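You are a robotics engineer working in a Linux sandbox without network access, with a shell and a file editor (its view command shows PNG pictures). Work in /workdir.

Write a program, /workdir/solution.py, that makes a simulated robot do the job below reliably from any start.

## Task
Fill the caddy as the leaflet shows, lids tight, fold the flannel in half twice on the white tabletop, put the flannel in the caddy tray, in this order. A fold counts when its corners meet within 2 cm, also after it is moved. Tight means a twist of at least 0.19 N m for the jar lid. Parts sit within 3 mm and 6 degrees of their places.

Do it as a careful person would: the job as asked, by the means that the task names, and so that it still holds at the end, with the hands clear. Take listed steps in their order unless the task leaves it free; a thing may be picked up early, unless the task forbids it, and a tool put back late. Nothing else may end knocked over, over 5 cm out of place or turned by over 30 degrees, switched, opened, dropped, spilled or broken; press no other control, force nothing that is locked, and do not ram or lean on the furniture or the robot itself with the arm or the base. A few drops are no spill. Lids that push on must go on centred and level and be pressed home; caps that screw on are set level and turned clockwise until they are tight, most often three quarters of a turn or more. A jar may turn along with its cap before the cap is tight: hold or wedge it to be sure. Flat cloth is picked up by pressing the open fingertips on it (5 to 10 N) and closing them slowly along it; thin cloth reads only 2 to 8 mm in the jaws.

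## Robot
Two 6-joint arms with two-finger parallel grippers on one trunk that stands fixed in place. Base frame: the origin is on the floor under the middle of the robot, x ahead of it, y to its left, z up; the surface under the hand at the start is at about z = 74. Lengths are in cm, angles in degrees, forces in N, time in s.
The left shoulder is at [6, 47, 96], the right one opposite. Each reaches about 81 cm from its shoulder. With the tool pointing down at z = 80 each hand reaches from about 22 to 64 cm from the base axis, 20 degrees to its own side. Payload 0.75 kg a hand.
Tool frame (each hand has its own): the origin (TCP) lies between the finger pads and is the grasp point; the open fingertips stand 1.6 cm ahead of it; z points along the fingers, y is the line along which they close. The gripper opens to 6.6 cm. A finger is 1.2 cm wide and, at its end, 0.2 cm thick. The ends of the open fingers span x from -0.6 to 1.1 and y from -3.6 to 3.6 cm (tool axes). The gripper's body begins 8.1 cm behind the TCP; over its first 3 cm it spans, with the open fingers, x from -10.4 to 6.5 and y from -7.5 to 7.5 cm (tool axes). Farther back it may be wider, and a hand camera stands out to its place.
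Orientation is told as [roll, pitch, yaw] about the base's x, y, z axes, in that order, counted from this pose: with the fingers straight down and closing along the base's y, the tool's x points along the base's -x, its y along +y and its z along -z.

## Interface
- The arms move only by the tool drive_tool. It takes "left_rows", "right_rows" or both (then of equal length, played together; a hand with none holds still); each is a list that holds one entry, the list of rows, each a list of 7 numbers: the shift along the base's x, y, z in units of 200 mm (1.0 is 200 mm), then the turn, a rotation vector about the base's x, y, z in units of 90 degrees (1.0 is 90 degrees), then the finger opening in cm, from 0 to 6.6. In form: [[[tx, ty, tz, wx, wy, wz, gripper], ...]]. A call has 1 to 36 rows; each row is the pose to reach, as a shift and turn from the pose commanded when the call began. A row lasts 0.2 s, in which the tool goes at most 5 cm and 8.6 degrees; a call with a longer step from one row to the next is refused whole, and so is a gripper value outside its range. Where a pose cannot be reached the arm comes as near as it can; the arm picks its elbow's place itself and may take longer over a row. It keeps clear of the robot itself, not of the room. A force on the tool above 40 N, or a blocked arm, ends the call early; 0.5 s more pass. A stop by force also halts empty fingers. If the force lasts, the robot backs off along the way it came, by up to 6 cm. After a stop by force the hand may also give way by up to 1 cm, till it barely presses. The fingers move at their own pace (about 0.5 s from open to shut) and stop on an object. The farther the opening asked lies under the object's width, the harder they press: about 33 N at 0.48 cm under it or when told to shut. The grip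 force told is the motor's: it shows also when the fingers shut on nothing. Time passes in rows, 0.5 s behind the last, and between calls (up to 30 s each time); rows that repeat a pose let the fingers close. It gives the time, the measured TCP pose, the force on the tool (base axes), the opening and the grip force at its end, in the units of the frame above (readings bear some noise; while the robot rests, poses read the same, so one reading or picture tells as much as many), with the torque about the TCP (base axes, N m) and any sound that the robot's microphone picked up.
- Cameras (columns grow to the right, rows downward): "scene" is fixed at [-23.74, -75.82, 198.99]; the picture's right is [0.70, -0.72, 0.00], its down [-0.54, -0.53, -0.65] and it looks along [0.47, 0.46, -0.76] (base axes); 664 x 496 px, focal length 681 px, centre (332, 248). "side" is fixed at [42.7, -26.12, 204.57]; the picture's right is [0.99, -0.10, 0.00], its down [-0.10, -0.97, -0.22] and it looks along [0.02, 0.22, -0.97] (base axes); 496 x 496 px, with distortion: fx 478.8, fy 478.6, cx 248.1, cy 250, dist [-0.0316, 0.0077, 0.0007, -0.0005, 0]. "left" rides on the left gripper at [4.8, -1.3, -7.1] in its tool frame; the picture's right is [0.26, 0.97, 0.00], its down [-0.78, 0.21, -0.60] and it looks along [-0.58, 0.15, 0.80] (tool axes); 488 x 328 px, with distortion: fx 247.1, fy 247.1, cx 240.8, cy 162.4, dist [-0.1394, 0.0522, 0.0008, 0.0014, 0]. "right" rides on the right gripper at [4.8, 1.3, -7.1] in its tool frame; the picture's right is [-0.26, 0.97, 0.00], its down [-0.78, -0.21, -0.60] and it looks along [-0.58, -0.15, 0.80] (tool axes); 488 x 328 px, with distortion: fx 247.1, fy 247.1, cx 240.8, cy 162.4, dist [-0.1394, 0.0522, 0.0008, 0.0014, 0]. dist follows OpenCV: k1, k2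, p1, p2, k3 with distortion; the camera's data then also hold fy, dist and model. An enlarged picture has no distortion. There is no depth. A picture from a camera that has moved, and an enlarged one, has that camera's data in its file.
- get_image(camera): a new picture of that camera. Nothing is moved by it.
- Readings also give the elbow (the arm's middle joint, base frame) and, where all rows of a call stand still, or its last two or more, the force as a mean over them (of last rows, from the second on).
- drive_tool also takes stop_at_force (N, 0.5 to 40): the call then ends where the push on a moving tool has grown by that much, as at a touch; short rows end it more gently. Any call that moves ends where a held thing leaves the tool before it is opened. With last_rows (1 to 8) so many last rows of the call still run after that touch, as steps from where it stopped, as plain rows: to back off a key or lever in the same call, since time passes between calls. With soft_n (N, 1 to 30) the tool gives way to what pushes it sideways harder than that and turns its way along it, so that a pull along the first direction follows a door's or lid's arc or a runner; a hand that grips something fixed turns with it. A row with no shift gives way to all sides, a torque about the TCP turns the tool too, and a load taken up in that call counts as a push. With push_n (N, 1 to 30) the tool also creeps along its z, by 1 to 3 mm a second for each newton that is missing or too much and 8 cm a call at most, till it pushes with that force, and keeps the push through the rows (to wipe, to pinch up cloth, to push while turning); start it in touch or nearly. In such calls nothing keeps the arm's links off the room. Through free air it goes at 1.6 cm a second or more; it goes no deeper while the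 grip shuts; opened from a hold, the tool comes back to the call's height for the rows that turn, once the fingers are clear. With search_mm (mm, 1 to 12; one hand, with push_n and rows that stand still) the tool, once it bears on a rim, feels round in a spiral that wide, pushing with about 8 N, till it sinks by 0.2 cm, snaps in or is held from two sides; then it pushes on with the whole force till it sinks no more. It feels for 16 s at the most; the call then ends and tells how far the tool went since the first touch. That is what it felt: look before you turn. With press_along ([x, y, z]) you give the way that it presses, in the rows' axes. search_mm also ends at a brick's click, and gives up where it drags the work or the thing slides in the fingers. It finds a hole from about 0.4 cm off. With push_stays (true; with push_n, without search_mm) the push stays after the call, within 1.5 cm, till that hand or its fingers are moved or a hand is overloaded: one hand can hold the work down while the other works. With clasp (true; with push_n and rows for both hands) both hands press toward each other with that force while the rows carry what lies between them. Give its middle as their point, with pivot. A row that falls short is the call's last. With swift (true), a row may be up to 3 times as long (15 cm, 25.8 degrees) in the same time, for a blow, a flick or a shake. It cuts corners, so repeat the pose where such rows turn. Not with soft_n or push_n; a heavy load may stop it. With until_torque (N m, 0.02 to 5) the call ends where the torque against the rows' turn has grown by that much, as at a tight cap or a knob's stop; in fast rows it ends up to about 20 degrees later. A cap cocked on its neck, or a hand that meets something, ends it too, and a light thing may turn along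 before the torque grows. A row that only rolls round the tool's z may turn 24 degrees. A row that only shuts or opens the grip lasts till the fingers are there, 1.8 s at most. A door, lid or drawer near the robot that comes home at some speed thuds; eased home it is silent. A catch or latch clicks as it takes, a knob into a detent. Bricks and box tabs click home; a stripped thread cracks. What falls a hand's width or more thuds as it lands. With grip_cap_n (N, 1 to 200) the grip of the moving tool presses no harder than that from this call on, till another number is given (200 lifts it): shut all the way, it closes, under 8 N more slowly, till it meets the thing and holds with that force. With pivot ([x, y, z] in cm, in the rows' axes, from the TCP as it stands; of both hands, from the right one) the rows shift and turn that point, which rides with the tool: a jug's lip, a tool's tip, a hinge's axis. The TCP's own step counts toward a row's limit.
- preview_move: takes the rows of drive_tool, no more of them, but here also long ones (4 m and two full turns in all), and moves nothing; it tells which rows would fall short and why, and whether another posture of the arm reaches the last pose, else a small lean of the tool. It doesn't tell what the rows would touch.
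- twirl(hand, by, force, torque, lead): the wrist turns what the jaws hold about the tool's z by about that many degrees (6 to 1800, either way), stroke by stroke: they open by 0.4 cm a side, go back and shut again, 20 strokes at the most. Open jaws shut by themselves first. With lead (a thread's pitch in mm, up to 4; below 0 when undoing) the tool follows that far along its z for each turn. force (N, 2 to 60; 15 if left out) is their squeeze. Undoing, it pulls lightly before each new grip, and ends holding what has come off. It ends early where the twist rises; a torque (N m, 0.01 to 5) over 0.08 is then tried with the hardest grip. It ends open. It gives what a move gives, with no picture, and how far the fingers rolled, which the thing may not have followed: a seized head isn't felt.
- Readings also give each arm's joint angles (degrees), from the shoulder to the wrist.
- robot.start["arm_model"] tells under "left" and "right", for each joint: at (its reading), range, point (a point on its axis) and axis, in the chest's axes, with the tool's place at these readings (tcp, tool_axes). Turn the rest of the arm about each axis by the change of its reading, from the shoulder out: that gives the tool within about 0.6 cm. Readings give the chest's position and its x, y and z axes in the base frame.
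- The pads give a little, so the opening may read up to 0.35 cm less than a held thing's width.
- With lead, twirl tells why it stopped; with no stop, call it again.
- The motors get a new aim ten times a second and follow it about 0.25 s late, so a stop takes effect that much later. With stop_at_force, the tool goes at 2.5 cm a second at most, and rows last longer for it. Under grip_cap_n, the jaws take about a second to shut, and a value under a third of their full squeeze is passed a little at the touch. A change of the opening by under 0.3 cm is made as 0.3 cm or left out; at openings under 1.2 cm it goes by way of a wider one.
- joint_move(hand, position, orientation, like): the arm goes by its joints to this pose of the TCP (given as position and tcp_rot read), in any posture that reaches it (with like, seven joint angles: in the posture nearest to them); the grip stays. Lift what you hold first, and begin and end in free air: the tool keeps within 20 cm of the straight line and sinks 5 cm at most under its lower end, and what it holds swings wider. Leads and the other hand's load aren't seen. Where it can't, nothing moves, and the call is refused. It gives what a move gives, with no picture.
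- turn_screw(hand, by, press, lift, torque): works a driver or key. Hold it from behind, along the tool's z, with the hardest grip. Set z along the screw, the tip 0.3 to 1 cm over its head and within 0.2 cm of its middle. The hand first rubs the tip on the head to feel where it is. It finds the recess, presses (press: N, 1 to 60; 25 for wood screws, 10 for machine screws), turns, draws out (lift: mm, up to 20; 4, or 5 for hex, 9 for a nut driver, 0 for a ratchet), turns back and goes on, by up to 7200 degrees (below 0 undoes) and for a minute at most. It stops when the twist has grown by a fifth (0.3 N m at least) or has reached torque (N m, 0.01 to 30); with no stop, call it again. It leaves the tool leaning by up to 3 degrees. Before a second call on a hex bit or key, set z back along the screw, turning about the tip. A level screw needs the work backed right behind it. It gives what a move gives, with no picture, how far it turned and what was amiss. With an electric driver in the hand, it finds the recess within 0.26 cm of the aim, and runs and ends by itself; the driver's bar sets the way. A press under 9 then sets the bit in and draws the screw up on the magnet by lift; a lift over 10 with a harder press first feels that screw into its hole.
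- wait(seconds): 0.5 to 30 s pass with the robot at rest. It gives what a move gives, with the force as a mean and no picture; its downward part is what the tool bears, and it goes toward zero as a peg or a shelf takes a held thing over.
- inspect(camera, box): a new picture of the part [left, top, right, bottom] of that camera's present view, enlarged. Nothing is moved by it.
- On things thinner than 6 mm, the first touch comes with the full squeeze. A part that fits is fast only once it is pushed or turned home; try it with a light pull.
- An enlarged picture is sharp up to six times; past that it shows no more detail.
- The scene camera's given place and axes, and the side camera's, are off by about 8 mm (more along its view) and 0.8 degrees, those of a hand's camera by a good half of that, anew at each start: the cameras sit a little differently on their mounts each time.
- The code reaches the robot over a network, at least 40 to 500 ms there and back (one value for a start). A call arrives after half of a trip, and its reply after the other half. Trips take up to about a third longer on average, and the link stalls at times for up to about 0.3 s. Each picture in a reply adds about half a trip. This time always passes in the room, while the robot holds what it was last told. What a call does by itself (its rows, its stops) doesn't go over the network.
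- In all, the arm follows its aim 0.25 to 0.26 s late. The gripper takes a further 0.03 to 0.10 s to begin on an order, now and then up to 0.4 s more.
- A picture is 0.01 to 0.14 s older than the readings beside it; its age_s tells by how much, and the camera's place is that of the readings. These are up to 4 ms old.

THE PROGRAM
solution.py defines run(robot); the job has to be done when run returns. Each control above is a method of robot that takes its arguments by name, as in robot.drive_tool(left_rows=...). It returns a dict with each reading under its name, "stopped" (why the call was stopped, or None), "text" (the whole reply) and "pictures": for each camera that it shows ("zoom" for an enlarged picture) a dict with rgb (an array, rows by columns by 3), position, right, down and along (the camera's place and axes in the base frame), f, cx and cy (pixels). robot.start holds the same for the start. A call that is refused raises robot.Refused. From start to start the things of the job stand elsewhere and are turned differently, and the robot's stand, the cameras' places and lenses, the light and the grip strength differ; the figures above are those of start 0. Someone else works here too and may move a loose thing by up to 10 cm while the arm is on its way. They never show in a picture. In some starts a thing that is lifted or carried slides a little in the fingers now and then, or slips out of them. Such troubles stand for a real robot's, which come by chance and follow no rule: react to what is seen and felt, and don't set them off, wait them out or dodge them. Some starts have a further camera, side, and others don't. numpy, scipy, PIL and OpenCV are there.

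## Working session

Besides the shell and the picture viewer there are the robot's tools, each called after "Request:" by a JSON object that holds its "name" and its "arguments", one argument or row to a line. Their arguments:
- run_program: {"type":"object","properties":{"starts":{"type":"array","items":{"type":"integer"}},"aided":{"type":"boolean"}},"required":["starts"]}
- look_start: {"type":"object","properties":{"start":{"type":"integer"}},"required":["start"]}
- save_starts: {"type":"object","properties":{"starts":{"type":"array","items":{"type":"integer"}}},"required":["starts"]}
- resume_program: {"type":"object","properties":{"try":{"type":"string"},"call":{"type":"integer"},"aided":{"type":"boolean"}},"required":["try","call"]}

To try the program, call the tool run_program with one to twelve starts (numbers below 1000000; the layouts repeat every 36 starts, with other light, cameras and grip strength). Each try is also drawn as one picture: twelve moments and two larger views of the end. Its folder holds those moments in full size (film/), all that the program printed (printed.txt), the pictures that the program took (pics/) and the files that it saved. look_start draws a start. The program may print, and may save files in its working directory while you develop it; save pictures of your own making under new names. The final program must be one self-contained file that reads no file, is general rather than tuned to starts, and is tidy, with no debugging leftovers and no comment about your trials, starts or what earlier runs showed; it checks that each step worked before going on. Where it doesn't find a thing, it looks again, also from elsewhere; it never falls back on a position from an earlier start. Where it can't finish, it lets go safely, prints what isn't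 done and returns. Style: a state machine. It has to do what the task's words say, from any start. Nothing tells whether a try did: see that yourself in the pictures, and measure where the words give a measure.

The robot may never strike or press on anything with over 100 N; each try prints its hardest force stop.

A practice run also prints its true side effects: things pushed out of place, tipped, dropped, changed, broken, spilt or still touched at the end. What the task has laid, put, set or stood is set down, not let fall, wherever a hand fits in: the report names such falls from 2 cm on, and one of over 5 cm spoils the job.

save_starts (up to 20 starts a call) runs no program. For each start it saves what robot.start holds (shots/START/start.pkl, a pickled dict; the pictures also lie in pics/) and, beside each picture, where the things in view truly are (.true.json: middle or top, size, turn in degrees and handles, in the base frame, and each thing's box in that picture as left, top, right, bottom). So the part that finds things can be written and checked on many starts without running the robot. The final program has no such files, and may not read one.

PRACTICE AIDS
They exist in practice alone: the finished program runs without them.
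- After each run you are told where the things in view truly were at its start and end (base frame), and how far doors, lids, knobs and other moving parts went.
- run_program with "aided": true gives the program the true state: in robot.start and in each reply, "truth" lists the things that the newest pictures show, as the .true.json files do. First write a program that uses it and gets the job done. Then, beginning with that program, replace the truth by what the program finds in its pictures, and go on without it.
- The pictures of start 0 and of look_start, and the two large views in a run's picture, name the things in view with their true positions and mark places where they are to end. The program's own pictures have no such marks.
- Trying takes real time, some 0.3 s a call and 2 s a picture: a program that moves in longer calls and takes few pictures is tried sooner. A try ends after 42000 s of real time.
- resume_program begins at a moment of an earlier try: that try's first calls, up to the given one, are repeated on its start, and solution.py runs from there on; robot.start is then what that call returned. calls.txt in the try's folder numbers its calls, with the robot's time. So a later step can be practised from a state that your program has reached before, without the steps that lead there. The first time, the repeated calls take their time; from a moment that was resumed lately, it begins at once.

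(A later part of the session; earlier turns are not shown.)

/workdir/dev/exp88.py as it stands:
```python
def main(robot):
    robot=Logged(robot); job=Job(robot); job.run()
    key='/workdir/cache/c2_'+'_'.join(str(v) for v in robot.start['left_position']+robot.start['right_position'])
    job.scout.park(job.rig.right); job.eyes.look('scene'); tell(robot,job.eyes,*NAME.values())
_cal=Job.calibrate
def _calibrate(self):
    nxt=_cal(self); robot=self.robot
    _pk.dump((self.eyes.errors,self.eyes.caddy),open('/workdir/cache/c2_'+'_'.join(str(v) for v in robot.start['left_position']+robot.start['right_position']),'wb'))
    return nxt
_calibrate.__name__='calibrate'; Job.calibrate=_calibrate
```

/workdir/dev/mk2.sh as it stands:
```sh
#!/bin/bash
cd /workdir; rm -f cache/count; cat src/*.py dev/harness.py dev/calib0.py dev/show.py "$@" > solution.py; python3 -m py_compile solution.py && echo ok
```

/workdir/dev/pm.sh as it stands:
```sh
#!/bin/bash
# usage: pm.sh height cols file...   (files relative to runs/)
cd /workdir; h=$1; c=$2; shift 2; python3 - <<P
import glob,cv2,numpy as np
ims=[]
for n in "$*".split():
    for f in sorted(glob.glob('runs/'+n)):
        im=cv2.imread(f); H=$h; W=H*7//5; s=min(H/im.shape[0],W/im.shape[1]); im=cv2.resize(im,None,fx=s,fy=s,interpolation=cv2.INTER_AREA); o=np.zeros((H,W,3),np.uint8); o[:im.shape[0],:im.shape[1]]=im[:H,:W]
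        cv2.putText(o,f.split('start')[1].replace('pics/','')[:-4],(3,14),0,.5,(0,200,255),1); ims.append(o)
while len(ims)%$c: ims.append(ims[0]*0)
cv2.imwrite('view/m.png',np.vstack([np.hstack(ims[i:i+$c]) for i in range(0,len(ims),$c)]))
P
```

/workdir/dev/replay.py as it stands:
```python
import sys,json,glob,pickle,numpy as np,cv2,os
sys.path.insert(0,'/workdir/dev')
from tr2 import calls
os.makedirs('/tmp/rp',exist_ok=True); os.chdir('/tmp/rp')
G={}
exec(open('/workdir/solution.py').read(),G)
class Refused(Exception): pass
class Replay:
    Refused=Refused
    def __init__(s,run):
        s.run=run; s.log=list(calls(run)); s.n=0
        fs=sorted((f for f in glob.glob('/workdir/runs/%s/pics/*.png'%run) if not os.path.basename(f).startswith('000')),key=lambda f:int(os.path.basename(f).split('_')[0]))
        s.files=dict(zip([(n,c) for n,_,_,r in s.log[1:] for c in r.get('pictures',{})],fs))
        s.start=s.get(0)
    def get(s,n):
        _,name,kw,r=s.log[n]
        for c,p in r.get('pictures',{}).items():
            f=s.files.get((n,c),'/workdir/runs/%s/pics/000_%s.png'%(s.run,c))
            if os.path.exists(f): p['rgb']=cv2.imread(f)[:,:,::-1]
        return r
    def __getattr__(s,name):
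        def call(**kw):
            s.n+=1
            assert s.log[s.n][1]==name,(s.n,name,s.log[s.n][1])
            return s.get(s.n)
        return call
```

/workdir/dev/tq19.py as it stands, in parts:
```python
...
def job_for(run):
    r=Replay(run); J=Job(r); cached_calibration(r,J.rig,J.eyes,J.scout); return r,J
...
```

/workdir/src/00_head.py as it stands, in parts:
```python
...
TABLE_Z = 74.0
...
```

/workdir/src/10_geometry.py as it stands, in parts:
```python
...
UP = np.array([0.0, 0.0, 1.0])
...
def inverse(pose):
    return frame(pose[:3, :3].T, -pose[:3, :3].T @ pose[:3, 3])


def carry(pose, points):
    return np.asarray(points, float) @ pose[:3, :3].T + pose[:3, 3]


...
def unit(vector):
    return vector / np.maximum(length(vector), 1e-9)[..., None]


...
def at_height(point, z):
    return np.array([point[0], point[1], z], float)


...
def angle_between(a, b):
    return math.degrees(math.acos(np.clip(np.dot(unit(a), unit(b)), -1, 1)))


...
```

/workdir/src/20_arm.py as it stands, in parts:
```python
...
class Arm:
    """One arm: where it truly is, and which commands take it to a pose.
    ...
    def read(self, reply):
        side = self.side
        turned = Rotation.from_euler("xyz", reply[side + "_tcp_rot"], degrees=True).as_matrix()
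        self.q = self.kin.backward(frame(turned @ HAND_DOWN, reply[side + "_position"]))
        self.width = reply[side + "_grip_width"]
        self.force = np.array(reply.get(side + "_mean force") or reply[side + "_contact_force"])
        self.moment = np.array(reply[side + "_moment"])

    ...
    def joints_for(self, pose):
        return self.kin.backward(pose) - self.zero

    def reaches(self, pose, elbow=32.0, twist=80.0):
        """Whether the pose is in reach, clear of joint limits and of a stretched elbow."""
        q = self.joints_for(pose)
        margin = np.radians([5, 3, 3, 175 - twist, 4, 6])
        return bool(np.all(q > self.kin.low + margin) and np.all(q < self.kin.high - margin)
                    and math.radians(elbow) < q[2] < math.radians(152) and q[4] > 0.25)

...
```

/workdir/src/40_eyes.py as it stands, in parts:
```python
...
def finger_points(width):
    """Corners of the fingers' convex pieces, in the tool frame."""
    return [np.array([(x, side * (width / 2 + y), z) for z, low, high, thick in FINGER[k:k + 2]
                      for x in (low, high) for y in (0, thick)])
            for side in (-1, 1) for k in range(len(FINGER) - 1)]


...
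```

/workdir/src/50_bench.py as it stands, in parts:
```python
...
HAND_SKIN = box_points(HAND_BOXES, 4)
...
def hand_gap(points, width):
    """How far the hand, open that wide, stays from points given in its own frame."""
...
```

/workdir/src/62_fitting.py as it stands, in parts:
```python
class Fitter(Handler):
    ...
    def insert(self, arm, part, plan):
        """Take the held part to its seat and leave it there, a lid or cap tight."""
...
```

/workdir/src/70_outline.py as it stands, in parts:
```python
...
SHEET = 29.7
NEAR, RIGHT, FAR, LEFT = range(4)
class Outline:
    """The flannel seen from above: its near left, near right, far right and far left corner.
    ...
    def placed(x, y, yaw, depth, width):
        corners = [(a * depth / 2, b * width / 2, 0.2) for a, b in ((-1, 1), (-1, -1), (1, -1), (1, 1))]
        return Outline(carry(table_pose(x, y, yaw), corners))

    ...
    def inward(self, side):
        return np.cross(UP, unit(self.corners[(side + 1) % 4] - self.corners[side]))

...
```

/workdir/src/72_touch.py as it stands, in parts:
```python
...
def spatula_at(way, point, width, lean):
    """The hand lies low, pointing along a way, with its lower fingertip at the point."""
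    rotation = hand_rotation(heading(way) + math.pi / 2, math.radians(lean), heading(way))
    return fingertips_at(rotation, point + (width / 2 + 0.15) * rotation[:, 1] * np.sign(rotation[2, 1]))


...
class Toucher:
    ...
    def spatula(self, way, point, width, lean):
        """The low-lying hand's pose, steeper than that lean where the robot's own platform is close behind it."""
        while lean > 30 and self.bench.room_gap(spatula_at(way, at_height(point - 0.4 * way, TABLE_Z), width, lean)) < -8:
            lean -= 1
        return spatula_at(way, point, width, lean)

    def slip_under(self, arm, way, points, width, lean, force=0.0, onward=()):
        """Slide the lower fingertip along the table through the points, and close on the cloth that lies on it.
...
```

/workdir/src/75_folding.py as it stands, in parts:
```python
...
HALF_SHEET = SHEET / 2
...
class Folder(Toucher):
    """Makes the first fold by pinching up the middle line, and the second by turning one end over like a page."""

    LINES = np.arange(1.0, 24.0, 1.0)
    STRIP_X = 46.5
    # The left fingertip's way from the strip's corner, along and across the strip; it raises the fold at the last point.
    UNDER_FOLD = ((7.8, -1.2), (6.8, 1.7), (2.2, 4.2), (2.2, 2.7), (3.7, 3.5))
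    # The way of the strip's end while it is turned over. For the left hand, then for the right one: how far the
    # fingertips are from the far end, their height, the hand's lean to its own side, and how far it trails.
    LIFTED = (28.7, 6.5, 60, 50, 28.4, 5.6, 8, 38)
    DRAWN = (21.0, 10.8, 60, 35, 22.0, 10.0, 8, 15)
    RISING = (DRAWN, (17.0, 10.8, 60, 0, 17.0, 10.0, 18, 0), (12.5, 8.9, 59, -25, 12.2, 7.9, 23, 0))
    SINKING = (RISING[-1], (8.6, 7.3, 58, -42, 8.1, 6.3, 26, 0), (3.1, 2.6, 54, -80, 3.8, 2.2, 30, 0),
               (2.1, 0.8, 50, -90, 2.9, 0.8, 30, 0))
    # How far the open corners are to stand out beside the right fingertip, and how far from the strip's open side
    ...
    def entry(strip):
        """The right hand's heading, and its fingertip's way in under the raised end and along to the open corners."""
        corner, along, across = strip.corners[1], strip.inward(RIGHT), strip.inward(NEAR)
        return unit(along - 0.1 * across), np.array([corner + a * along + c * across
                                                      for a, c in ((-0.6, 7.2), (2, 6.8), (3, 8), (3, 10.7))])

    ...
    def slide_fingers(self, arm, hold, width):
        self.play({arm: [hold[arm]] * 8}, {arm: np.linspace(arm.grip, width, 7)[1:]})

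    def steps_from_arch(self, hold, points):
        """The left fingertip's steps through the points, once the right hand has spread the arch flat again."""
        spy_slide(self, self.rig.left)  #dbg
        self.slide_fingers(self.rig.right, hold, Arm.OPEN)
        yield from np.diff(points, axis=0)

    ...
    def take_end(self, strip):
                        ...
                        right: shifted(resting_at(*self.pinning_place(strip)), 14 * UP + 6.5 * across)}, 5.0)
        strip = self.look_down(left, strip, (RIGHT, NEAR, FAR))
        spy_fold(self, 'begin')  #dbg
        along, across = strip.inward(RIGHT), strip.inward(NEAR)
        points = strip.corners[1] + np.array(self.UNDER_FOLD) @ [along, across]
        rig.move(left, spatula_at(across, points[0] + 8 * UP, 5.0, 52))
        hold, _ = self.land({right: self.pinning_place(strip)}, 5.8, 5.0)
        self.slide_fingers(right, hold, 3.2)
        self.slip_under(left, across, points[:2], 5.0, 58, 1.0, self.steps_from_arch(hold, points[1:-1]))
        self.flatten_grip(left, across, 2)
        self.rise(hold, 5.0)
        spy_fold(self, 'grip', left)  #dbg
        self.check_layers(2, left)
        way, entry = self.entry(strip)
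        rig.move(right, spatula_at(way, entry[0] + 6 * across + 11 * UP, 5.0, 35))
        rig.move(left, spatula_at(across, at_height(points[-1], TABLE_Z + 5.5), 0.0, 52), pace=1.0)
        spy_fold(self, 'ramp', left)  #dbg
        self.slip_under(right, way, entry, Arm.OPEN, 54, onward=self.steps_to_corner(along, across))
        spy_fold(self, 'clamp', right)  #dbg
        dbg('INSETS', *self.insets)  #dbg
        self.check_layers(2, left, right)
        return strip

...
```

```bash
cd /workdir && dev/mk2.sh dev/exp88.py && cat > dev/tq36.py <<'P'
import sys; sys.path.insert(0,'/workdir/dev')
from tq19 import *
r,J=job_for('172_start10047'); F=J.folder; L,R=J.rig.arms
fingers=lambda w: np.vstack([np.linspace(p[:4],p[4:],6).reshape(-1,3) for p in finger_points(w)])
for y in (3,14,22):
  strip=Outline.placed(46.5,y,-90,HALF_SHEET,SHEET)
  along,across=strip.inward(RIGHT),strip.inward(NEAR); c=strip.corners[1]
  for la,lc,lz,lean in ((3.7,3.5,5.5,52),(3.7,3.0,6.2,60),(3.7,3.0,6.2,66),(3.7,2.5,6.5,60)):
    PL=spatula_at(across,at_height(c+la*along+lc*across,TABLE_Z+lz),0.0,lean)
    out=[]
    for skew in (0.1,0.2):
      for a,cc in ((-0.6,7.2),(2,6.8),(3,8),(-1.2,6),(2,5.8),(3,6.2),(2,5.2)):
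        PR=F.spatula(unit(along-skew*across),at_height(c+a*along+cc*across,TABLE_Z),6.6,54)
        g=min(hand_gap(carry(inverse(PL)@PR,np.vstack([HAND_SKIN,fingers(6.6)])),0.2),hand_gap(carry(inverse(PR)@PL,np.vstack([HAND_SKIN,fingers(0.2)])),6.6))
        out.append('%.1f'%g)
      out.append('lean %.0f |'%angle_between(F.spatula(unit(along-skew*across),at_height(c-1.2*along+6*across,TABLE_Z),6.6,54)[:3,2],-UP))
    print(y,(la,lc,lz,lean),L.reaches(PL,20),np.degrees(L.joints_for(PL)).round(),' '.join(out))
P
python3 dev/tq36.py; sed -n 1,20p src/50_bench.py
```

```text
ok
3 (3.7, 3.5, 5.5, 52) False [-39.  33. 115. -95.  37.  47.] -1.0 -0.3 -0.5 -1.0 -0.3 -1.3 -0.3 lean 35 | 0.1 0.5 0.1 -0.2 0.4 -0.4 0.2 lean 35 |
3 (3.7, 3.0, 6.2, 60) False [ -36.   34.  117. -104.   46.   58.] -0.5 -0.3 0.3 -1.0 -0.3 -0.8 -0.3 lean 35 | 0.2 0.6 1.1 -0.0 0.6 -0.4 0.5 lean 35 |
3 (3.7, 3.0, 6.2, 66) False [ -35.   37.  118. -109.   53.   65.] -0.3 -0.1 0.5 -1.0 -0.3 -0.7 -0.3 lean 35 | 0.2 0.6 1.1 0.0 0.5 -0.2 0.4 lean 35 |
3 (3.7, 2.5, 6.5, 60) False [ -36.   33.  118. -103.   46.   58.] 0.0 0.3 0.9 -1.0 -0.3 -0.2 -0.3 lean 35 | 0.3 0.7 1.4 -0.1 0.6 0.2 0.6 lean 35 |
14 (3.7, 3.5, 5.5, 52) False [-23.  27. 127. -88.  45.  57.] -1.0 -0.3 -0.5 -1.0 -0.3 -1.3 -0.3 lean 35 | 0.1 0.5 0.1 -0.2 0.4 -0.4 0.2 lean 35 |
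14 (3.7, 3.0, 6.2, 60) False [-20.  30. 129. -93.  54.  65.] -0.5 -0.3 0.3 -1.0 -0.3 -0.8 -0.3 lean 35 | 0.2 0.6 1.1 -0.0 0.6 -0.4 0.5 lean 35 |
14 (3.7, 3.0, 6.2, 66) False [-18.  34. 129. -96.  60.  71.] -0.3 -0.1 0.5 -1.0 -0.3 -0.7 -0.3 lean 35 | 0.2 0.6 1.1 0.0 0.5 -0.2 0.4 lean 35 |
14 (3.7, 2.5, 6.5, 60) False [-19.  29. 129. -92.  54.  65.] 0.0 0.3 0.9 -1.0 -0.3 -0.2 -0.3 lean 35 | 0.3 0.7 1.4 -0.1 0.6 0.2 0.6 lean 35 |
22 (3.7, 3.5, 5.5, 52) True [ -9.  25. 132. -78.  51.  62.] -1.0 -0.3 -0.5 -1.0 -0.3 -1.3 -0.3 lean 35 | 0.1 0.5 0.1 -0.2 0.4 -0.4 0.2 lean 35 |
22 (3.7, 3.0, 6.2, 60) False [ -5.  29. 132. -81.  59.  68.] -0.5 -0.3 0.3 -1.0 -0.3 -0.8 -0.3 lean 35 | 0.2 0.6 1.1 -0.0 0.6 -0.4 0.5 lean 35 |
22 (3.7, 3.0, 6.2, 66) False [ -3.  33. 131. -83.  65.  73.] -0.3 -0.1 0.5 -1.0 -0.3 -0.7 -0.3 lean 35 | 0.2 0.6 1.1 0.0 0.5 -0.2 0.4 lean 35 |
22 (3.7, 2.5, 6.5, 60) True [ -4.  28. 132. -79.  59.  68.] 0.0 0.3 0.9 -1.0 -0.3 -0.2 -0.3 lean 35 | 0.3 0.7 1.4 -0.1 0.6 0.2 0.6 lean 35 |
# ---------------------------------------------------------------- what stands where

# Where each part's foot belongs, in the caddy's frame.
SEATS = {part: np.array([*HOLES[hole][:2], HOLE_FLOOR + rise]) for part, hole, rise in (
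    (JAR, "jar", 0.0), (SIEVE, "jar", 0.4), (LID, "jar", 4.5), (BOTTLE, "bottle", 0.0),
    (CAP, "bottle", 7.7), (LOUPE, "loupe", 0.0), (BRUSH, "brush", 0.0))}
CADDY_RIM = with_height(rectangle(CADDY_HALF, 30)[0], CADDY_TOP)

# The gripper's rail, bracket, camera and wrist as boxes (tool axes): lowest and highest x, half width, back and front z.
HAND_BOXES = ((-3.5, 3.5, 7.5, -12.0, -8.1), (-10.4, 0.0, 3.5, -14.0, -8.1), (2.5, 6.8, 3.7, -11.0, -6.0),
              (-4.0, 4.0, 4.0, -24.0, -8.1))
HAND_CORNERS = np.array([(x, side * y, z) for x, y, z in (
    (-10.4, 4, -8.1), (-10.4, 3, -14), (6.8, 4, -6), (-3, 7.5, -8.1), (3, 7.5, -8.1), (0, 4, 1.6)) for side in (-1, 1)])


def box_points(boxes, count):
    return np.array([point for low, high, half, back, front in boxes for point in itertools.product(
        np.linspace(low, high, count), np.linspace(-half, half, count + 1), np.linspace(back, front, count))])
```

```bash
cd /workdir && for s in 10047 10048 10049 10050 10051 10052 10054 10055 10056; do echo -n "$s: "; tr '\n' ' ' < runs/172_start$s/debug.txt | grep -oE "SLID left \[[^]]*\] \[[^]]*\]|SCOOP left [-0-9.]+ [0-9.]+|TROUBLE [0-9]+" | sed 's/SLID left//; s/  */ /g' | tr '\n' '|' | cut -c1-700; echo; done; sed -n 1,250p src/20_arm.py | grep -nE "def (pressing|commands|slack|press)\b" -A22 | cut -c1-170 | head -100
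```

```text
10047:  [-5.1 5.1 6.6] [-0.47 -0.37 0.04]| [ 5.4 -4.2 -7.5] [-0.18 0.09 0.01]| [ 5.2 -3.9 -10.2] [-0.23 0.05 -0.02]|SCOOP left -0.04 0.21|

10048:  [-5.2 7. 5.4] [-0.34 -0.23 0.05]| [ 6.4 -3.5 -8.7] [-0.12 -0.06 -0.04]| [ 5.2 -4.6 -7.5] [-0.12 0.02 -0.14]|SCOOP left 0.12 0.25|

10049:  [-6.8 6. 7.1] [-0.32 -0.13 0. ]| [ 6.3 -3.9 -7.8] [-0.1 0.3 0.02]| [ 5.1 -5.1 -8.5] [-0. 0.32 -0.07]|SCOOP left 0.19 0.25|

10050:  [-6.1 9.4 9.2] [-0.93 -0.84 0.04]| [ 5.5 -4. -7.6] [-0.24 -0. -0.15]| [ 5.4 -4.9 -7.4] [-0.28 0.01 -0.18]|SCOOP left 0.07 0.24|

10051:  [-4.4 13.2 13. ] [-1.68 -1.54 0.03]|TROUBLE 647| [-4. 14.4 13. ] [-1.72 -1.5 0. ]|TROUBLE 675| [-3.1 9.4 6.5] [-1.69 -1.68 0.02]|TROUBLE 715| [-5.3 15.8 14.3] [-1.78 -1.69 0.02]|TROUBLE 743| [-6.3 4.5 4.9] [ 0.02 -0.05 0.01]| [ 5.8 -3.8 -8. ] [-0.28 0. -0.1 ]| [ 4.5 -6. -9.2] [-0.23 0.03 -0.09]|SCOOP left -0.11 0.22|TROUBLE 816|TROUBLE 830|

10052:  [-5.6 3.1 4.5] [0.27 0.08 0.01]| [ 4.9 -3.8 -7.5] [-0.05 -0.05 -0.19]| [ 4.6 -4.6 -7.7] [-0.06 0.09 -0.15]|SCOOP left -0.05 0.26|

10054: TROUBLE 74| [-6. 3.6 5. ] [0.18 0.13 0.01]| [ 4.4 -2.1 -7.3] [-0.07 0.01 -0.14]| [ 4.8 -4.7 -7.7] [-0.09 0.09 -0.18]|SCOOP left 0.26 0.24|

10055:  [-3.5 11.4 9. ] [-1.69 -1.47 -0.01]|TROUBLE 494| [-3.9 5.9 6. ] [-0.56 -0.3 -0.01]| [ 6.2 -4.6 -7.4] [-0.21 0.16 -0.05]| [ 5.5 -5.3 -7.5] [-0.26 0.09 -0.02]|SCOOP left 0.3 0.24|

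10056:  [-6. 5. 6.4] [0.04 0.11 0.02]| [ 5.7 -3.3 -6.1] [-0.23 0.07 -0.03]| [ 5.1 -4.9 -7.5] [-0.14 0.1 -0.06]|SCOOP left 0.23 0.24|

82:    def slack(self, q):
83-        """Middle and half width of the band in which a command moves no joint."""
84-        pose, axes, pivots = self.kin.chain(q)
85-        weights = ((7.8, (pivots[1] + pivots[2]) / 2, 2), (7.8, (pivots[2] + pivots[3]) / 2, 3),
86-                   (8.8, pivots[4] + 9.0 * pose[:3, 2] - 1.5 * pose[:3, 0], 6))
87-        load = np.zeros(6)
88-        for weight, point, joints in weights:
89-            load[:joints] += (axes * np.cross((point - pivots) / 100, -weight * UP)).sum(1)[:joints]
90-        return -self.SAG * load, self.FRICTION + self.LOAD_FRICTION * np.abs(load)
91-
92-    def line(self, goal, pace, start=None, least=2):
93-        """Joint angles, one set a row, along a straight line with a soft start and end."""
94-        q0 = self.q if start is None else start
95-        q1, begin = self.joints_for(goal), self.pose_at(q0)
96-        shift = goal[:3, 3] - begin[:3, 3]
97-        tip = swing(begin[:3, 2], goal[:3, 2])
98-        turning = math.degrees(length(tip) + abs(q1[5] - q0[5]) / 2)
99-        count = max(least, math.ceil(1.3 * max(length(shift) / pace, turning / min(7.0, 3 * pace))))
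100-        steps = np.minimum(np.minimum(np.arange(1, count + 1), np.arange(count, 0, -1)),
101-                           max(1.0, count / 4))
102-        path = []
103-        for part in np.cumsum(steps) / steps.sum():
104-            pose = frame(turn(tip * part) @ begin[:3, :3], begin[:3, 3] + shift * part)
--
114:    def commands(self, path):
115-        """Joint commands that make the joints follow the path despite sag and friction."""
116-        middle, half = self.slack(self.q)
117-        side = np.clip((self.lag - middle) / half, -1, 1)
118-        result, before = [], self.q
119-        for q in path:
120-            side = np.clip(side + (q - before) / math.radians(0.04), -1, 1)
121-            middle, half = self.slack(q)
122-            result.append(q + middle + half * side)
123-            before = q
124-        return result
125-
126:    def pressing(self, command, force):
127-        """The command, moved on so far that the fingertips bear down with that force."""
128-        return command + self.GIVE * self.kin.torques(command, -force * UP, carry(self.kin.forward(command), TIP))
129-
130-    def relax(self, gain):
131-        """In free air the lag lies within the slack: draw the estimate toward it."""
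132-        middle, half = self.slack(self.q)
133-        self.lag += gain * (np.clip(self.lag, middle - half, middle + half) - self.lag)
134-
135-
136-class Rig:
137-    """Both arms, and the calls that move them."""
138-
139-    def __init__(self, robot):
140-        self.robot = robot
141-        self.left = Arm("left", robot.start)
142-        self.right = Arm("right", robot.start)
143-        self.arms = (self.left, self.right)
144-
145-    def other(self, arm):
146-        return self.right if arm is self.left else self.left
147-
148-    def call(self, name, **arguments):
--
239:    def press(self, arm, goal, force, pace=0.6):
240-        """Move to the goal and bear down there; returns how far the hand stays above it."""
241-        commands = arm.commands(arm.line(goal, pace, least=3))
242-        forces = np.linspace(0, force, 2 + math.ceil(force / 4))[1:]
243-        stop = self.play({arm: commands + [arm.pressing(commands[-1], f) for f in forces]})
244-        if stop:
245-            raise Trouble(stop)
246-        return arm.place[2] - goal[2, 3]
247-
248-    def set_grip(self, arm, width, rows=2, **options):
249-        widths = np.linspace(arm.grip, width, rows + 1)[1:] if rows > 2 else width
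250-        return self.play({arm: [arm.q + arm.lag] * rows}, {arm: widths}, **options)
```

```bash
cd /workdir && python3 - <<'P'
import re
p='src/75_folding.py'; s=open(p).read()
s=s.replace("""        return unit(along - 0.1 * across), np.array([corner + a * along + c * across
                                                      for a, c in ((-0.6, 7.2), (2, 6.8), (3, 8), (3, 10.7))])""",
"""        return unit(along - 0.12 * across), np.array([corner + a * along + c * across
                                                       for a, c in ((-0.8, 6.2), (2.4, 5.8), (3, 6.4), (3, 10.2))])""")
s=s.replace("self.slide_fingers(self.rig.right, hold, Arm.OPEN)","self.slide_fingers(self.rig.right, hold, 6.2)")
s=s.replace("""        self.slip_under(left, across, points[:2], 5.0, 58, 1.0, self.steps_from_arch(hold, points[1:-1]))
""","""        try:
            self.slip_under(left, across, points[:2], 5.0, 58, -2.5, self.steps_from_arch(hold, points[1:-1]))
        except Trouble:
            self.slide_fingers(right, hold, 6.2)
            raise
""")
s=s.replace("(2.2, 2.7), (3.7, 3.5))","(2.2, 2.7), (3.7, 3.0))")
s=s.replace("TABLE_Z + 5.5), 0.0, 52), pace=1.0)","TABLE_Z + 6.0), 0.0, 60), pace=1.0)")
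open(p,'w').write(s)
P
grep -E "seated|down|low" runs/172_start10045/debug.txt | head; dev/pm.sh 420 2 172_start10045/006_done_jar.jpg 172_start10045/007_caddy_.jpg 172_start10047/009_done_jar.jpg; grep -h "^seated" runs/16[12]_*/debug.txt runs/172_*/debug.txt | python3 -c "
import sys,re,numpy as np,collections
D=collections.defaultdict(list)
for l in sys.stdin:
    v=[float(x) for x in re.findall(r'-?\d+\.?\d*',l)]
    D[l.split()[1]].append([np.hypot(*v[:2]),v[2],np.hypot(*v[3:5]),v[-2],v[-1]])
for k,v in D.items():
    v=np.array(v); print(k,len(v),'xy,z,tilt,support,count'); print(np.percentile(v,[0,10,50,90,100],axis=0).T.round(2).tolist())
"
```

```text
low [0.32 0.18 0.13 0.07 0.18 0.01] [0.04 0.04 0.06 0.25 0.18 0.24] 0.98 64
down -0.06 0 [ 0.08 -0.03 -0.06] [ 1.3 -0.2 10. ]
low [0.34 0.18 0.09 0.08 0.09 0.06] [0.08 0.05 0.09 0.24 0.18 0.17] 0.94 89
seated jar [-0.19 -0.15  0.67] [ 2.54 -3.77] [0.1  0.09 0.06 0.91 0.9 ] 0.49 74
low [0.33 0.18 0.09 0.08 0.08 0.06] [0.08 0.05 0.09 0.23 0.18 0.17] 0.94 91
seated jar [-0.18 -0.16  0.68] [ 2.34 -3.68] [0.1  0.09 0.06 0.93 0.89] 0.49 74
low [0.32 0.19 0.09 0.09 0.09 0.06] [0.08 0.05 0.09 0.23 0.18 0.17] 0.93 92
seated jar [-0.19 -0.17  0.68] [ 2.38 -3.71] [0.1  0.09 0.06 0.95 0.91] 0.5 75
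low [0.33 0.2  0.1  0.07 0.06 0.09] [0.08 0.05 0.09 0.23 0.18 0.17] 0.96 96
seated jar [-0.19 -0.17  0.68] [ 2.18 -3.68] [0.09 0.09 0.06 0.91 0.87] 0.51 77
jar 39 xy,z,tilt,support,count
[[0.01, 0.03, 0.09, 0.23, 0.25], [0.01, 0.03, 0.08, 0.67, 0.68], [0.86, 1.08, 1.32, 4.31, 4.58], [0.49, 0.51, 0.87, 0.95, 0.98], [74.0, 76.6, 132.0, 139.2, 149.0]]
sieve 32 xy,z,tilt,support,count
[[0.03, 0.05, 0.1, 0.15, 0.19], [-0.12, -0.05, 0.05, 0.12, 0.19], [0.12, 0.15, 0.31, 0.47, 0.66], [1.0, 1.0, 1.0, 1.0, 1.0], [7.0, 8.0, 10.0, 11.0, 13.0]]
lid 32 xy,z,tilt,support,count
[[0.01, 0.04, 0.08, 0.1, 0.12], [-0.03, 0.01, 0.06, 0.11, 0.14], [0.11, 0.16, 0.33, 0.58, 0.7], [0.92, 0.94, 0.97, 0.99, 1.0], [67.0, 68.0, 70.0, 72.0, 73.0]]
bottle 31 xy,z,tilt,support,count
[[0.0, 0.04, 0.07, 0.13, 0.18], [-0.02, 0.1, 0.18, 0.27, 0.35], [0.06, 0.24, 0.67, 0.96, 1.25], [0.84, 0.9, 0.97, 1.0, 1.0], [61.0, 70.0, 78.0, 81.0, 82.0]]
cap 31 xy,z,tilt,support,count
[[0.02, 0.03, 0.05, 0.09, 0.2], [-0.1, -0.07, 0.0, 0.05, 0.14], [0.1, 0.18, 0.27, 0.46, 0.54], [0.98, 1.0, 1.0, 1.0, 1.0], [47.0, 47.0, 48.0, 48.0, 54.0]]
loupe 33 xy,z,tilt,support,count
[[0.01, 0.02, 0.06, 0.11, 0.27], [-0.14, -0.03, 0.11, 0.23, 0.23], [0.0, 0.18, 0.33, 0.67, 1.53], [0.0, 0.35, 0.73, 0.96, 0.98], [0.0, 16.4, 33.0, 43.0, 46.0]]
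brush 35 xy,z,tilt,support,count
[[0.01, 0.02, 0.05, 0.09, 0.11], [-0.32, -0.26, -0.15, 0.01, 0.29], [0.16, 0.22, 0.35, 0.62, 0.94], [0.15, 0.19, 0.77, 0.88, 0.92], [9.0, 11.4, 46.0, 54.0, 56.0]]
```

View /workdir/view/m.png

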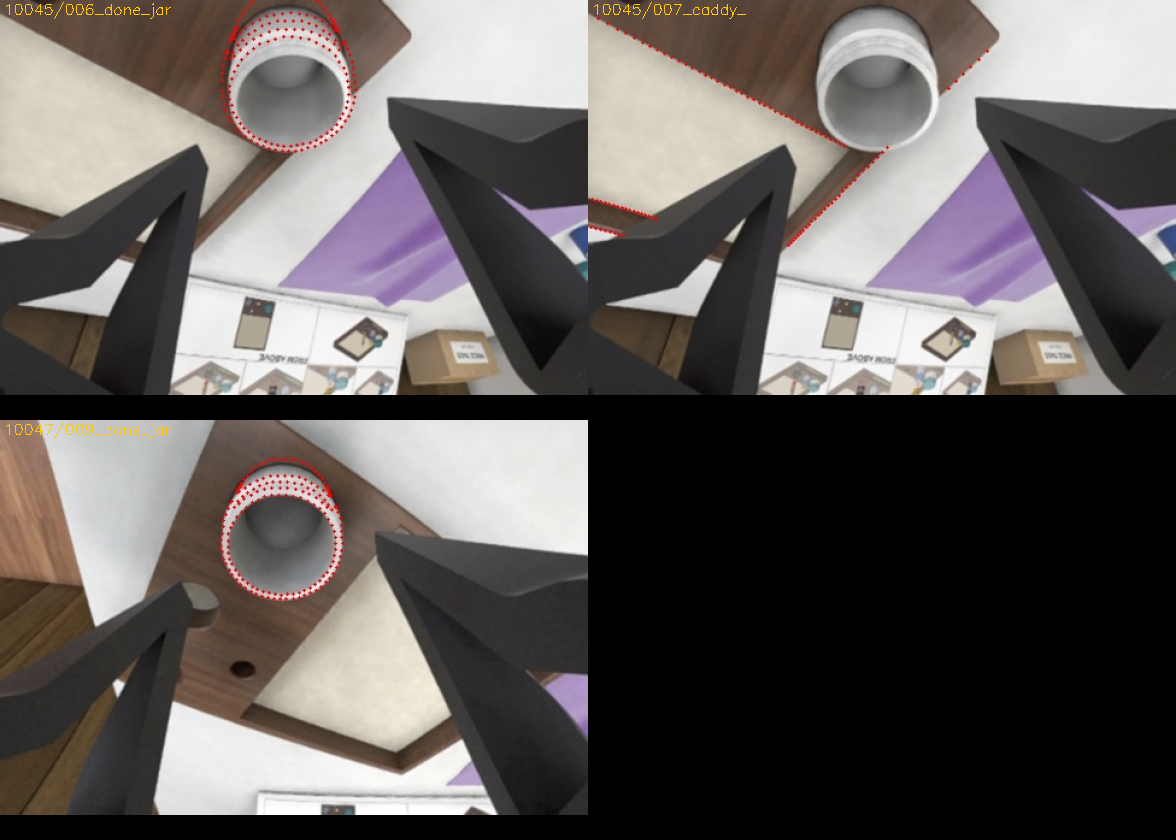

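```bash
cd /workdir && cat dev/pkv.py | cut -c1-200 | head -20; grep -n "def show" -A16 dev/show.py | cut -c1-220; grep -hE "^seated (brush|loupe)" runs/16[12]_*/debug.txt runs/172_*/debug.txt -H | awk '$(NF-1)<0.5' | cut -c1-150; grep -n "def reaches" -A14 src/20_arm.py; grep -n "def cloth_under" -A16 src/50_bench.py
```

```text
import sys,glob,pickle,numpy as np,cv2,os
os.makedirs('/tmp/rp',exist_ok=True); os.chdir('/tmp/rp')
G={}; exec(open('/workdir/solution.py').read(),G); globals().update(G)
np.set_printoptions(precision=2,suppress=True,linewidth=220)
def load(f):
    d,pose=pickle.load(open(f,'rb')); v=View.__new__(View); v.__dict__.update(d); v.image=v.image.astype(np.float32); v.clear=v.clear.astype(np.float32)
    logs=np.log(cv2.GaussianBlur(v.image,(0,0),0.7)+0.03); v.features=(logs[...,0]-logs[...,1],logs[...,2]-logs[...,1],v.image[...,1],logs[...,0]+logs[...,2]-2*logs[...,1]); v.maps={}
    return v,pose
2:def show(name,view,part,pose):
3-    im=(np.clip(view.image,0,1.1)**.8/1.08*255).astype(np.uint8)[:,:,::-1].copy()
4-    e=part.edges(view,pose) if part else caddy_edges(view,pose); uv=view.project(carry(pose,e.points)); c=sample(view.clear,uv)
5-    for p,k in zip(uv,c):
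6-        if k>.5: cv2.circle(im,tuple(int(round(x)) for x in p),1,(0,0,255) if part is not SIEVE else (0,255,0),-1)
7-    _shown[0]+=1; n='%03d_%s_%s'%(_shown[0],name,part.name if part else ''); cv2.imwrite(n+'.jpg',im)
8-    d=dict(vars(view)); d['maps']={}; d['image']=d['image'].astype(np.float16); d.pop('features'); d['clear']=d['clear'].astype(np.uint8); _pk.dump((d,pose),open(n+'.pk','wb'))
9-NAME={JAR:'soaking jar',SIEVE:'ring sieve',LID:'jar lid',BOTTLE:'silver wash bottle',CAP:'bottle cap',LOUPE:'eye loupe',BRUSH:'ring brush'}
10-def tell(robot,eyes,*names):
11-    T=robot.truth
12-    if 'caddy' not in T: return
13-    c=T['caddy']; M=inverse(table_pose(*c['centre'][:2],c['yaw']))
14-    for n in names:
15-        t=T.get(n)
16-        if t: dbg('TRUE',n,carry(M,t['centre']),t['centre'],t.get('tilt'),t.get('foot_top_z'))
17-def spin(robot):
18-    T=robot.truth
runs/161_start10027/debug.txt:seated loupe [ 0.   -0.03  0.21] [-0.54 -0.14] [0.13 0.14 0.14 1.67 1.74] 0.4 19
runs/161_start10028/debug.txt:seated loupe [-0.11 -0.01 -0.05] [0. 0.] [0.3 0.3 0.4 2.  2. ] 0.0 0
runs/161_start10028/debug.txt:seated loupe [-0.27  0.04 -0.14] [-0.19 -0.49] [0.17 0.18 0.34 1.78 1.88] 0.07 3
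runs/161_start10028/debug.txt:seated loupe [-0.11 -0.03 -0.06] [0. 0.] [0.3 0.3 0.4 2.  2. ] 0.0 0
runs/161_start10029/debug.txt:seated loupe [0.02 0.   0.13] [0.17 0.15] [0.13 0.13 0.13 1.66 1.64] 0.39 18
runs/162_start10033/debug.txt:seated brush [ 0.02 -0.02 -0.  ] [-0.24 -0.1 ] [0.18 0.15 0.4  1.78 1.73] 0.15 9
runs/162_start10033/debug.txt:seated brush [ 0.04 -0.03  0.  ] [-0.21 -0.03] [0.19 0.15 0.4  1.77 1.75] 0.17 10
runs/162_start10033/debug.txt:seated brush [ 0.03 -0.03 -0.01] [-0.23 -0.04] [0.18 0.14 0.4  1.75 1.75] 0.24 14
runs/162_start10033/debug.txt:seated brush [ 0.09 -0.05 -0.  ] [-0.3   0.11] [0.18 0.14 0.4  1.7  1.75] 0.2 12
runs/162_start10033/debug.txt:seated brush [ 0.03 -0.03 -0.  ] [-0.43  0.08] [0.19 0.15 0.4  1.79 1.78] 0.17 10
runs/162_start10033/debug.txt:seated brush [ 0.05 -0.02  0.01] [-0.32  0.03] [0.18 0.14 0.4  1.75 1.77] 0.19 11
runs/162_start10041/debug.txt:seated loupe [-0.04  0.01  0.21] [-0.66 -0.17] [0.13 0.14 0.14 1.67 1.73] 0.41 19
runs/172_start10051/debug.txt:seated loupe [-0.04  0.02  0.05] [-0.2   0.19] [0.14 0.14 0.17 1.69 1.71] 0.34 16
runs/172_start10054/debug.txt:seated loupe [-0.03  0.11  0.11] [-0.16 -0.06] [0.12 0.14 0.13 1.67 1.66] 0.44 20
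runs/172_start10056/debug.txt:seated loupe [ 0.01 -0.02  0.15] [0.01 0.38] [0.14 0.13 0.13 1.67 1.74] 0.47 22
66:    def reaches(self, pose, elbow=32.0, twist=80.0):
67-        """Whether the pose is in reach, clear of joint limits and of a stretched elbow."""
68-        q = self.joints_for(pose)
69-        margin = np.radians([5, 3, 3, 175 - twist, 4, 6])
70-        return bool(np.all(q > self.kin.low + margin) and np.all(q < self.kin.high - margin)
71-                    and math.radians(elbow) < q[2] < math.radians(152) and q[4] > 0.25)
72-
73-    def drawn_in(self, pose):
74-        """The pose, moved toward the shoulder as far as it takes to come within reach."""
75-        way = -toward(self.bearing(pose[:3, 3]))
76-        options = [shifted(pose, step * way) for step in np.arange(0.0, 10.0, 0.5)]
77-        return next((option for option in options if self.joints_for(option)[2] > math.radians(24)), pose)
78-
79-    def bearing(self, point):
80-        return heading(point - self.kin.shoulder)
93:    def cloth_under(self, part):
94-        """The flannel's middle if the part's foot reaches onto the flannel as charted, else None."""
95-        count, labels, stats, _ = cv2.connectedComponentsWithStats(self.cloth.astype(np.uint8))
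96-        if count < 2:
97-            return None
98-        box = cv2.minAreaRect(self.grid[labels == 1 + stats[1:, cv2.CC_STAT_AREA].argmax(), :2].astype(np.float32))
99-        inside = cv2.pointPolygonTest(cv2.boxPoints(box), self.loose[part][:2].tolist(), True)
100-        dbg('UNDER', part.name, -inside - part.radius)  #dbg
101-        return at_height(box[0], TABLE_Z) if inside > -part.radius - self.STEP else None
102-
103-    def detect(self, view, part):
104-        """The best fit of a loose, upright part anywhere in the picture, or None."""
105-        fits = []
106-        for place in [p for p in colour_blobs(view, part)
107-                      if self.may_stand_at(p) and angle_between(view.eye - p, UP) < 52][:8]:
108-            fit = fit_standing(view, part, at_height(place, TABLE_Z), 1.0 + part.top / 5)
109-            if convinces(fit, part) and self.may_stand_at(fit.pose[:3, 3]):
```

```bash
cd /workdir && dev/pm.sh 300 3 "172_start10051/*done_loupe.jpg" "172_start10054/*done_loupe.jpg" "172_start10056/*done_loupe.jpg" "172_start10047/*done_loupe.jpg" "$(cd runs; ls 162_start10033/*done_brush.jpg | head -1)" "$(cd runs; ls 161_start10028/*done_loupe.jpg | head -1)"; grep -n "MATERIALS" -A34 src/30_view.py | head -60; grep -n "def find_edges\|def measure_edges\|def seek" -A50 src/30_view.py | head -80
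```

```text
5:MATERIALS = {
6-    "walnut": ((0.14, 0.65), (-0.60, -0.04), (0.08, 0.58)),
7-    "light": ((-0.15, 0.17), (-0.35, 0.15), (0.26, 9.0)),
8-    "felt": ((-0.15, 0.13), (-0.35, 0.15), ANY),
9-    "table": ((-0.14, 0.14), (-0.18, 0.16), (0.36, 9.0)),
10-    "white": ((-0.12, 0.12), (-0.12, 0.14), (0.50, 9.0)),
11-    "grey": ((-0.14, 0.14), (-0.16, 0.16), (0.18, 0.95)),
12-    "shade": ((-0.14, 0.14), (-0.16, 0.16), (0.20, 9.0)),
13-    "black": ((-0.30, 0.25), (-0.30, 0.35), (-9.0, 0.27)),
14-    "slate": ((-0.25, 0.13), (-0.12, 0.28), (-9.0, 0.40)),
15-    "teal": ((-9.0, -0.13), (-0.22, 0.30), ANY),
16-    "deep teal": ((-9.0, -0.40), (-0.22, 0.30), ANY),
17-    "blue": ((-9.0, 0.06), (0.12, 9.0), ANY),
18-    "deep blue": ((-9.0, -0.18), (0.38, 9.0), ANY),
19-    "red": ((0.55, 9.0), (-0.30, 0.25), ANY),
20-    "yellow": ((-0.05, 0.42), (-9.0, -0.27), (0.33, 9.0)),
21-    "deep yellow": ((-0.05, 0.55), (-9.0, -0.80), (0.25, 9.0)),
22-    "beech": ((0.09, 0.40), (-0.78, -0.16), (0.10, 9.0), (-9.0, 0.0)),
23-    "lit beech": ((0.10, 0.40), (-0.78, -0.24), (0.42, 9.0)),
24-    "purple": ((0.14, 0.80), (0.22, 1.10), ANY),
25-}
26-
27-
28-def given_pose(picture):
29-    u, _, v = np.linalg.svd(np.stack([picture["right"], picture["down"], picture["along"]], 1))
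30-    return frame(u @ v, picture["position"])
31-
32-
33-def sample(image, uv):
34-    """Bilinear lookup at pixel coordinates of any shape; zero outside the picture."""
35-    flat = np.asarray(uv, np.float32).reshape(-1, 2)
36-    grid = np.resize(flat, (len(flat) // 1024 + 1, 1024, 2)) if len(flat) else np.zeros((1, 1, 2), np.float32)
37-    values = cv2.remap(image, grid[..., 0], grid[..., 1], cv2.INTER_LINEAR)
38-    return values.reshape(-1, *image.shape[2:])[:len(flat)].reshape(uv.shape[:-1] + image.shape[2:])
39-
--
83:            for feature, (low, high) in zip(self.features, MATERIALS[name]):
84-                fit *= np.clip(np.minimum(feature - low, high - feature) / 0.08 + 0.5, 0, 1)
85-            if name == "shade":
86-                fit *= np.clip(self.dimness() / 0.1 - 1.0, 0, 1)
87-            self.maps[name] = fit
88-        return self.maps[name]
89-
90-    def dimness(self):
91-        """By what share each pixel is darker than the tabletop around it."""
92-        span = int(np.clip(7.0 * self.focal[0] / max(self.eye[2] - TABLE_Z, 5.0), 15, 250))
93-        green = self.image[..., 1]
94-        return 1 - green / (cv2.morphologyEx(green, cv2.MORPH_CLOSE, np.ones((span, span), np.uint8)) + 1e-3)
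95-
96-    def image_of(self, local):
97-        """Pixel coordinates of points given in the camera's own frame."""
98-        flat = local[..., :2] / np.maximum(local[..., 2:], 0.3)
99-        if self.dist.any():
100-            k1, k2, p1, p2, _ = self.dist
101-            x, y = flat[..., 0], flat[..., 1]
102-            r2 = np.minimum(x * x + y * y, 2.5)
103-            radial = 1 + r2 * (k1 + r2 * k2)
104-            flat = np.stack([x * radial + 2 * p1 * x * y + p2 * (r2 + 2 * x * x),
105-                             y * radial + p1 * (r2 + 2 * y * y) + 2 * p2 * x * y], -1)
106-        return flat * self.focal + self.centre
```

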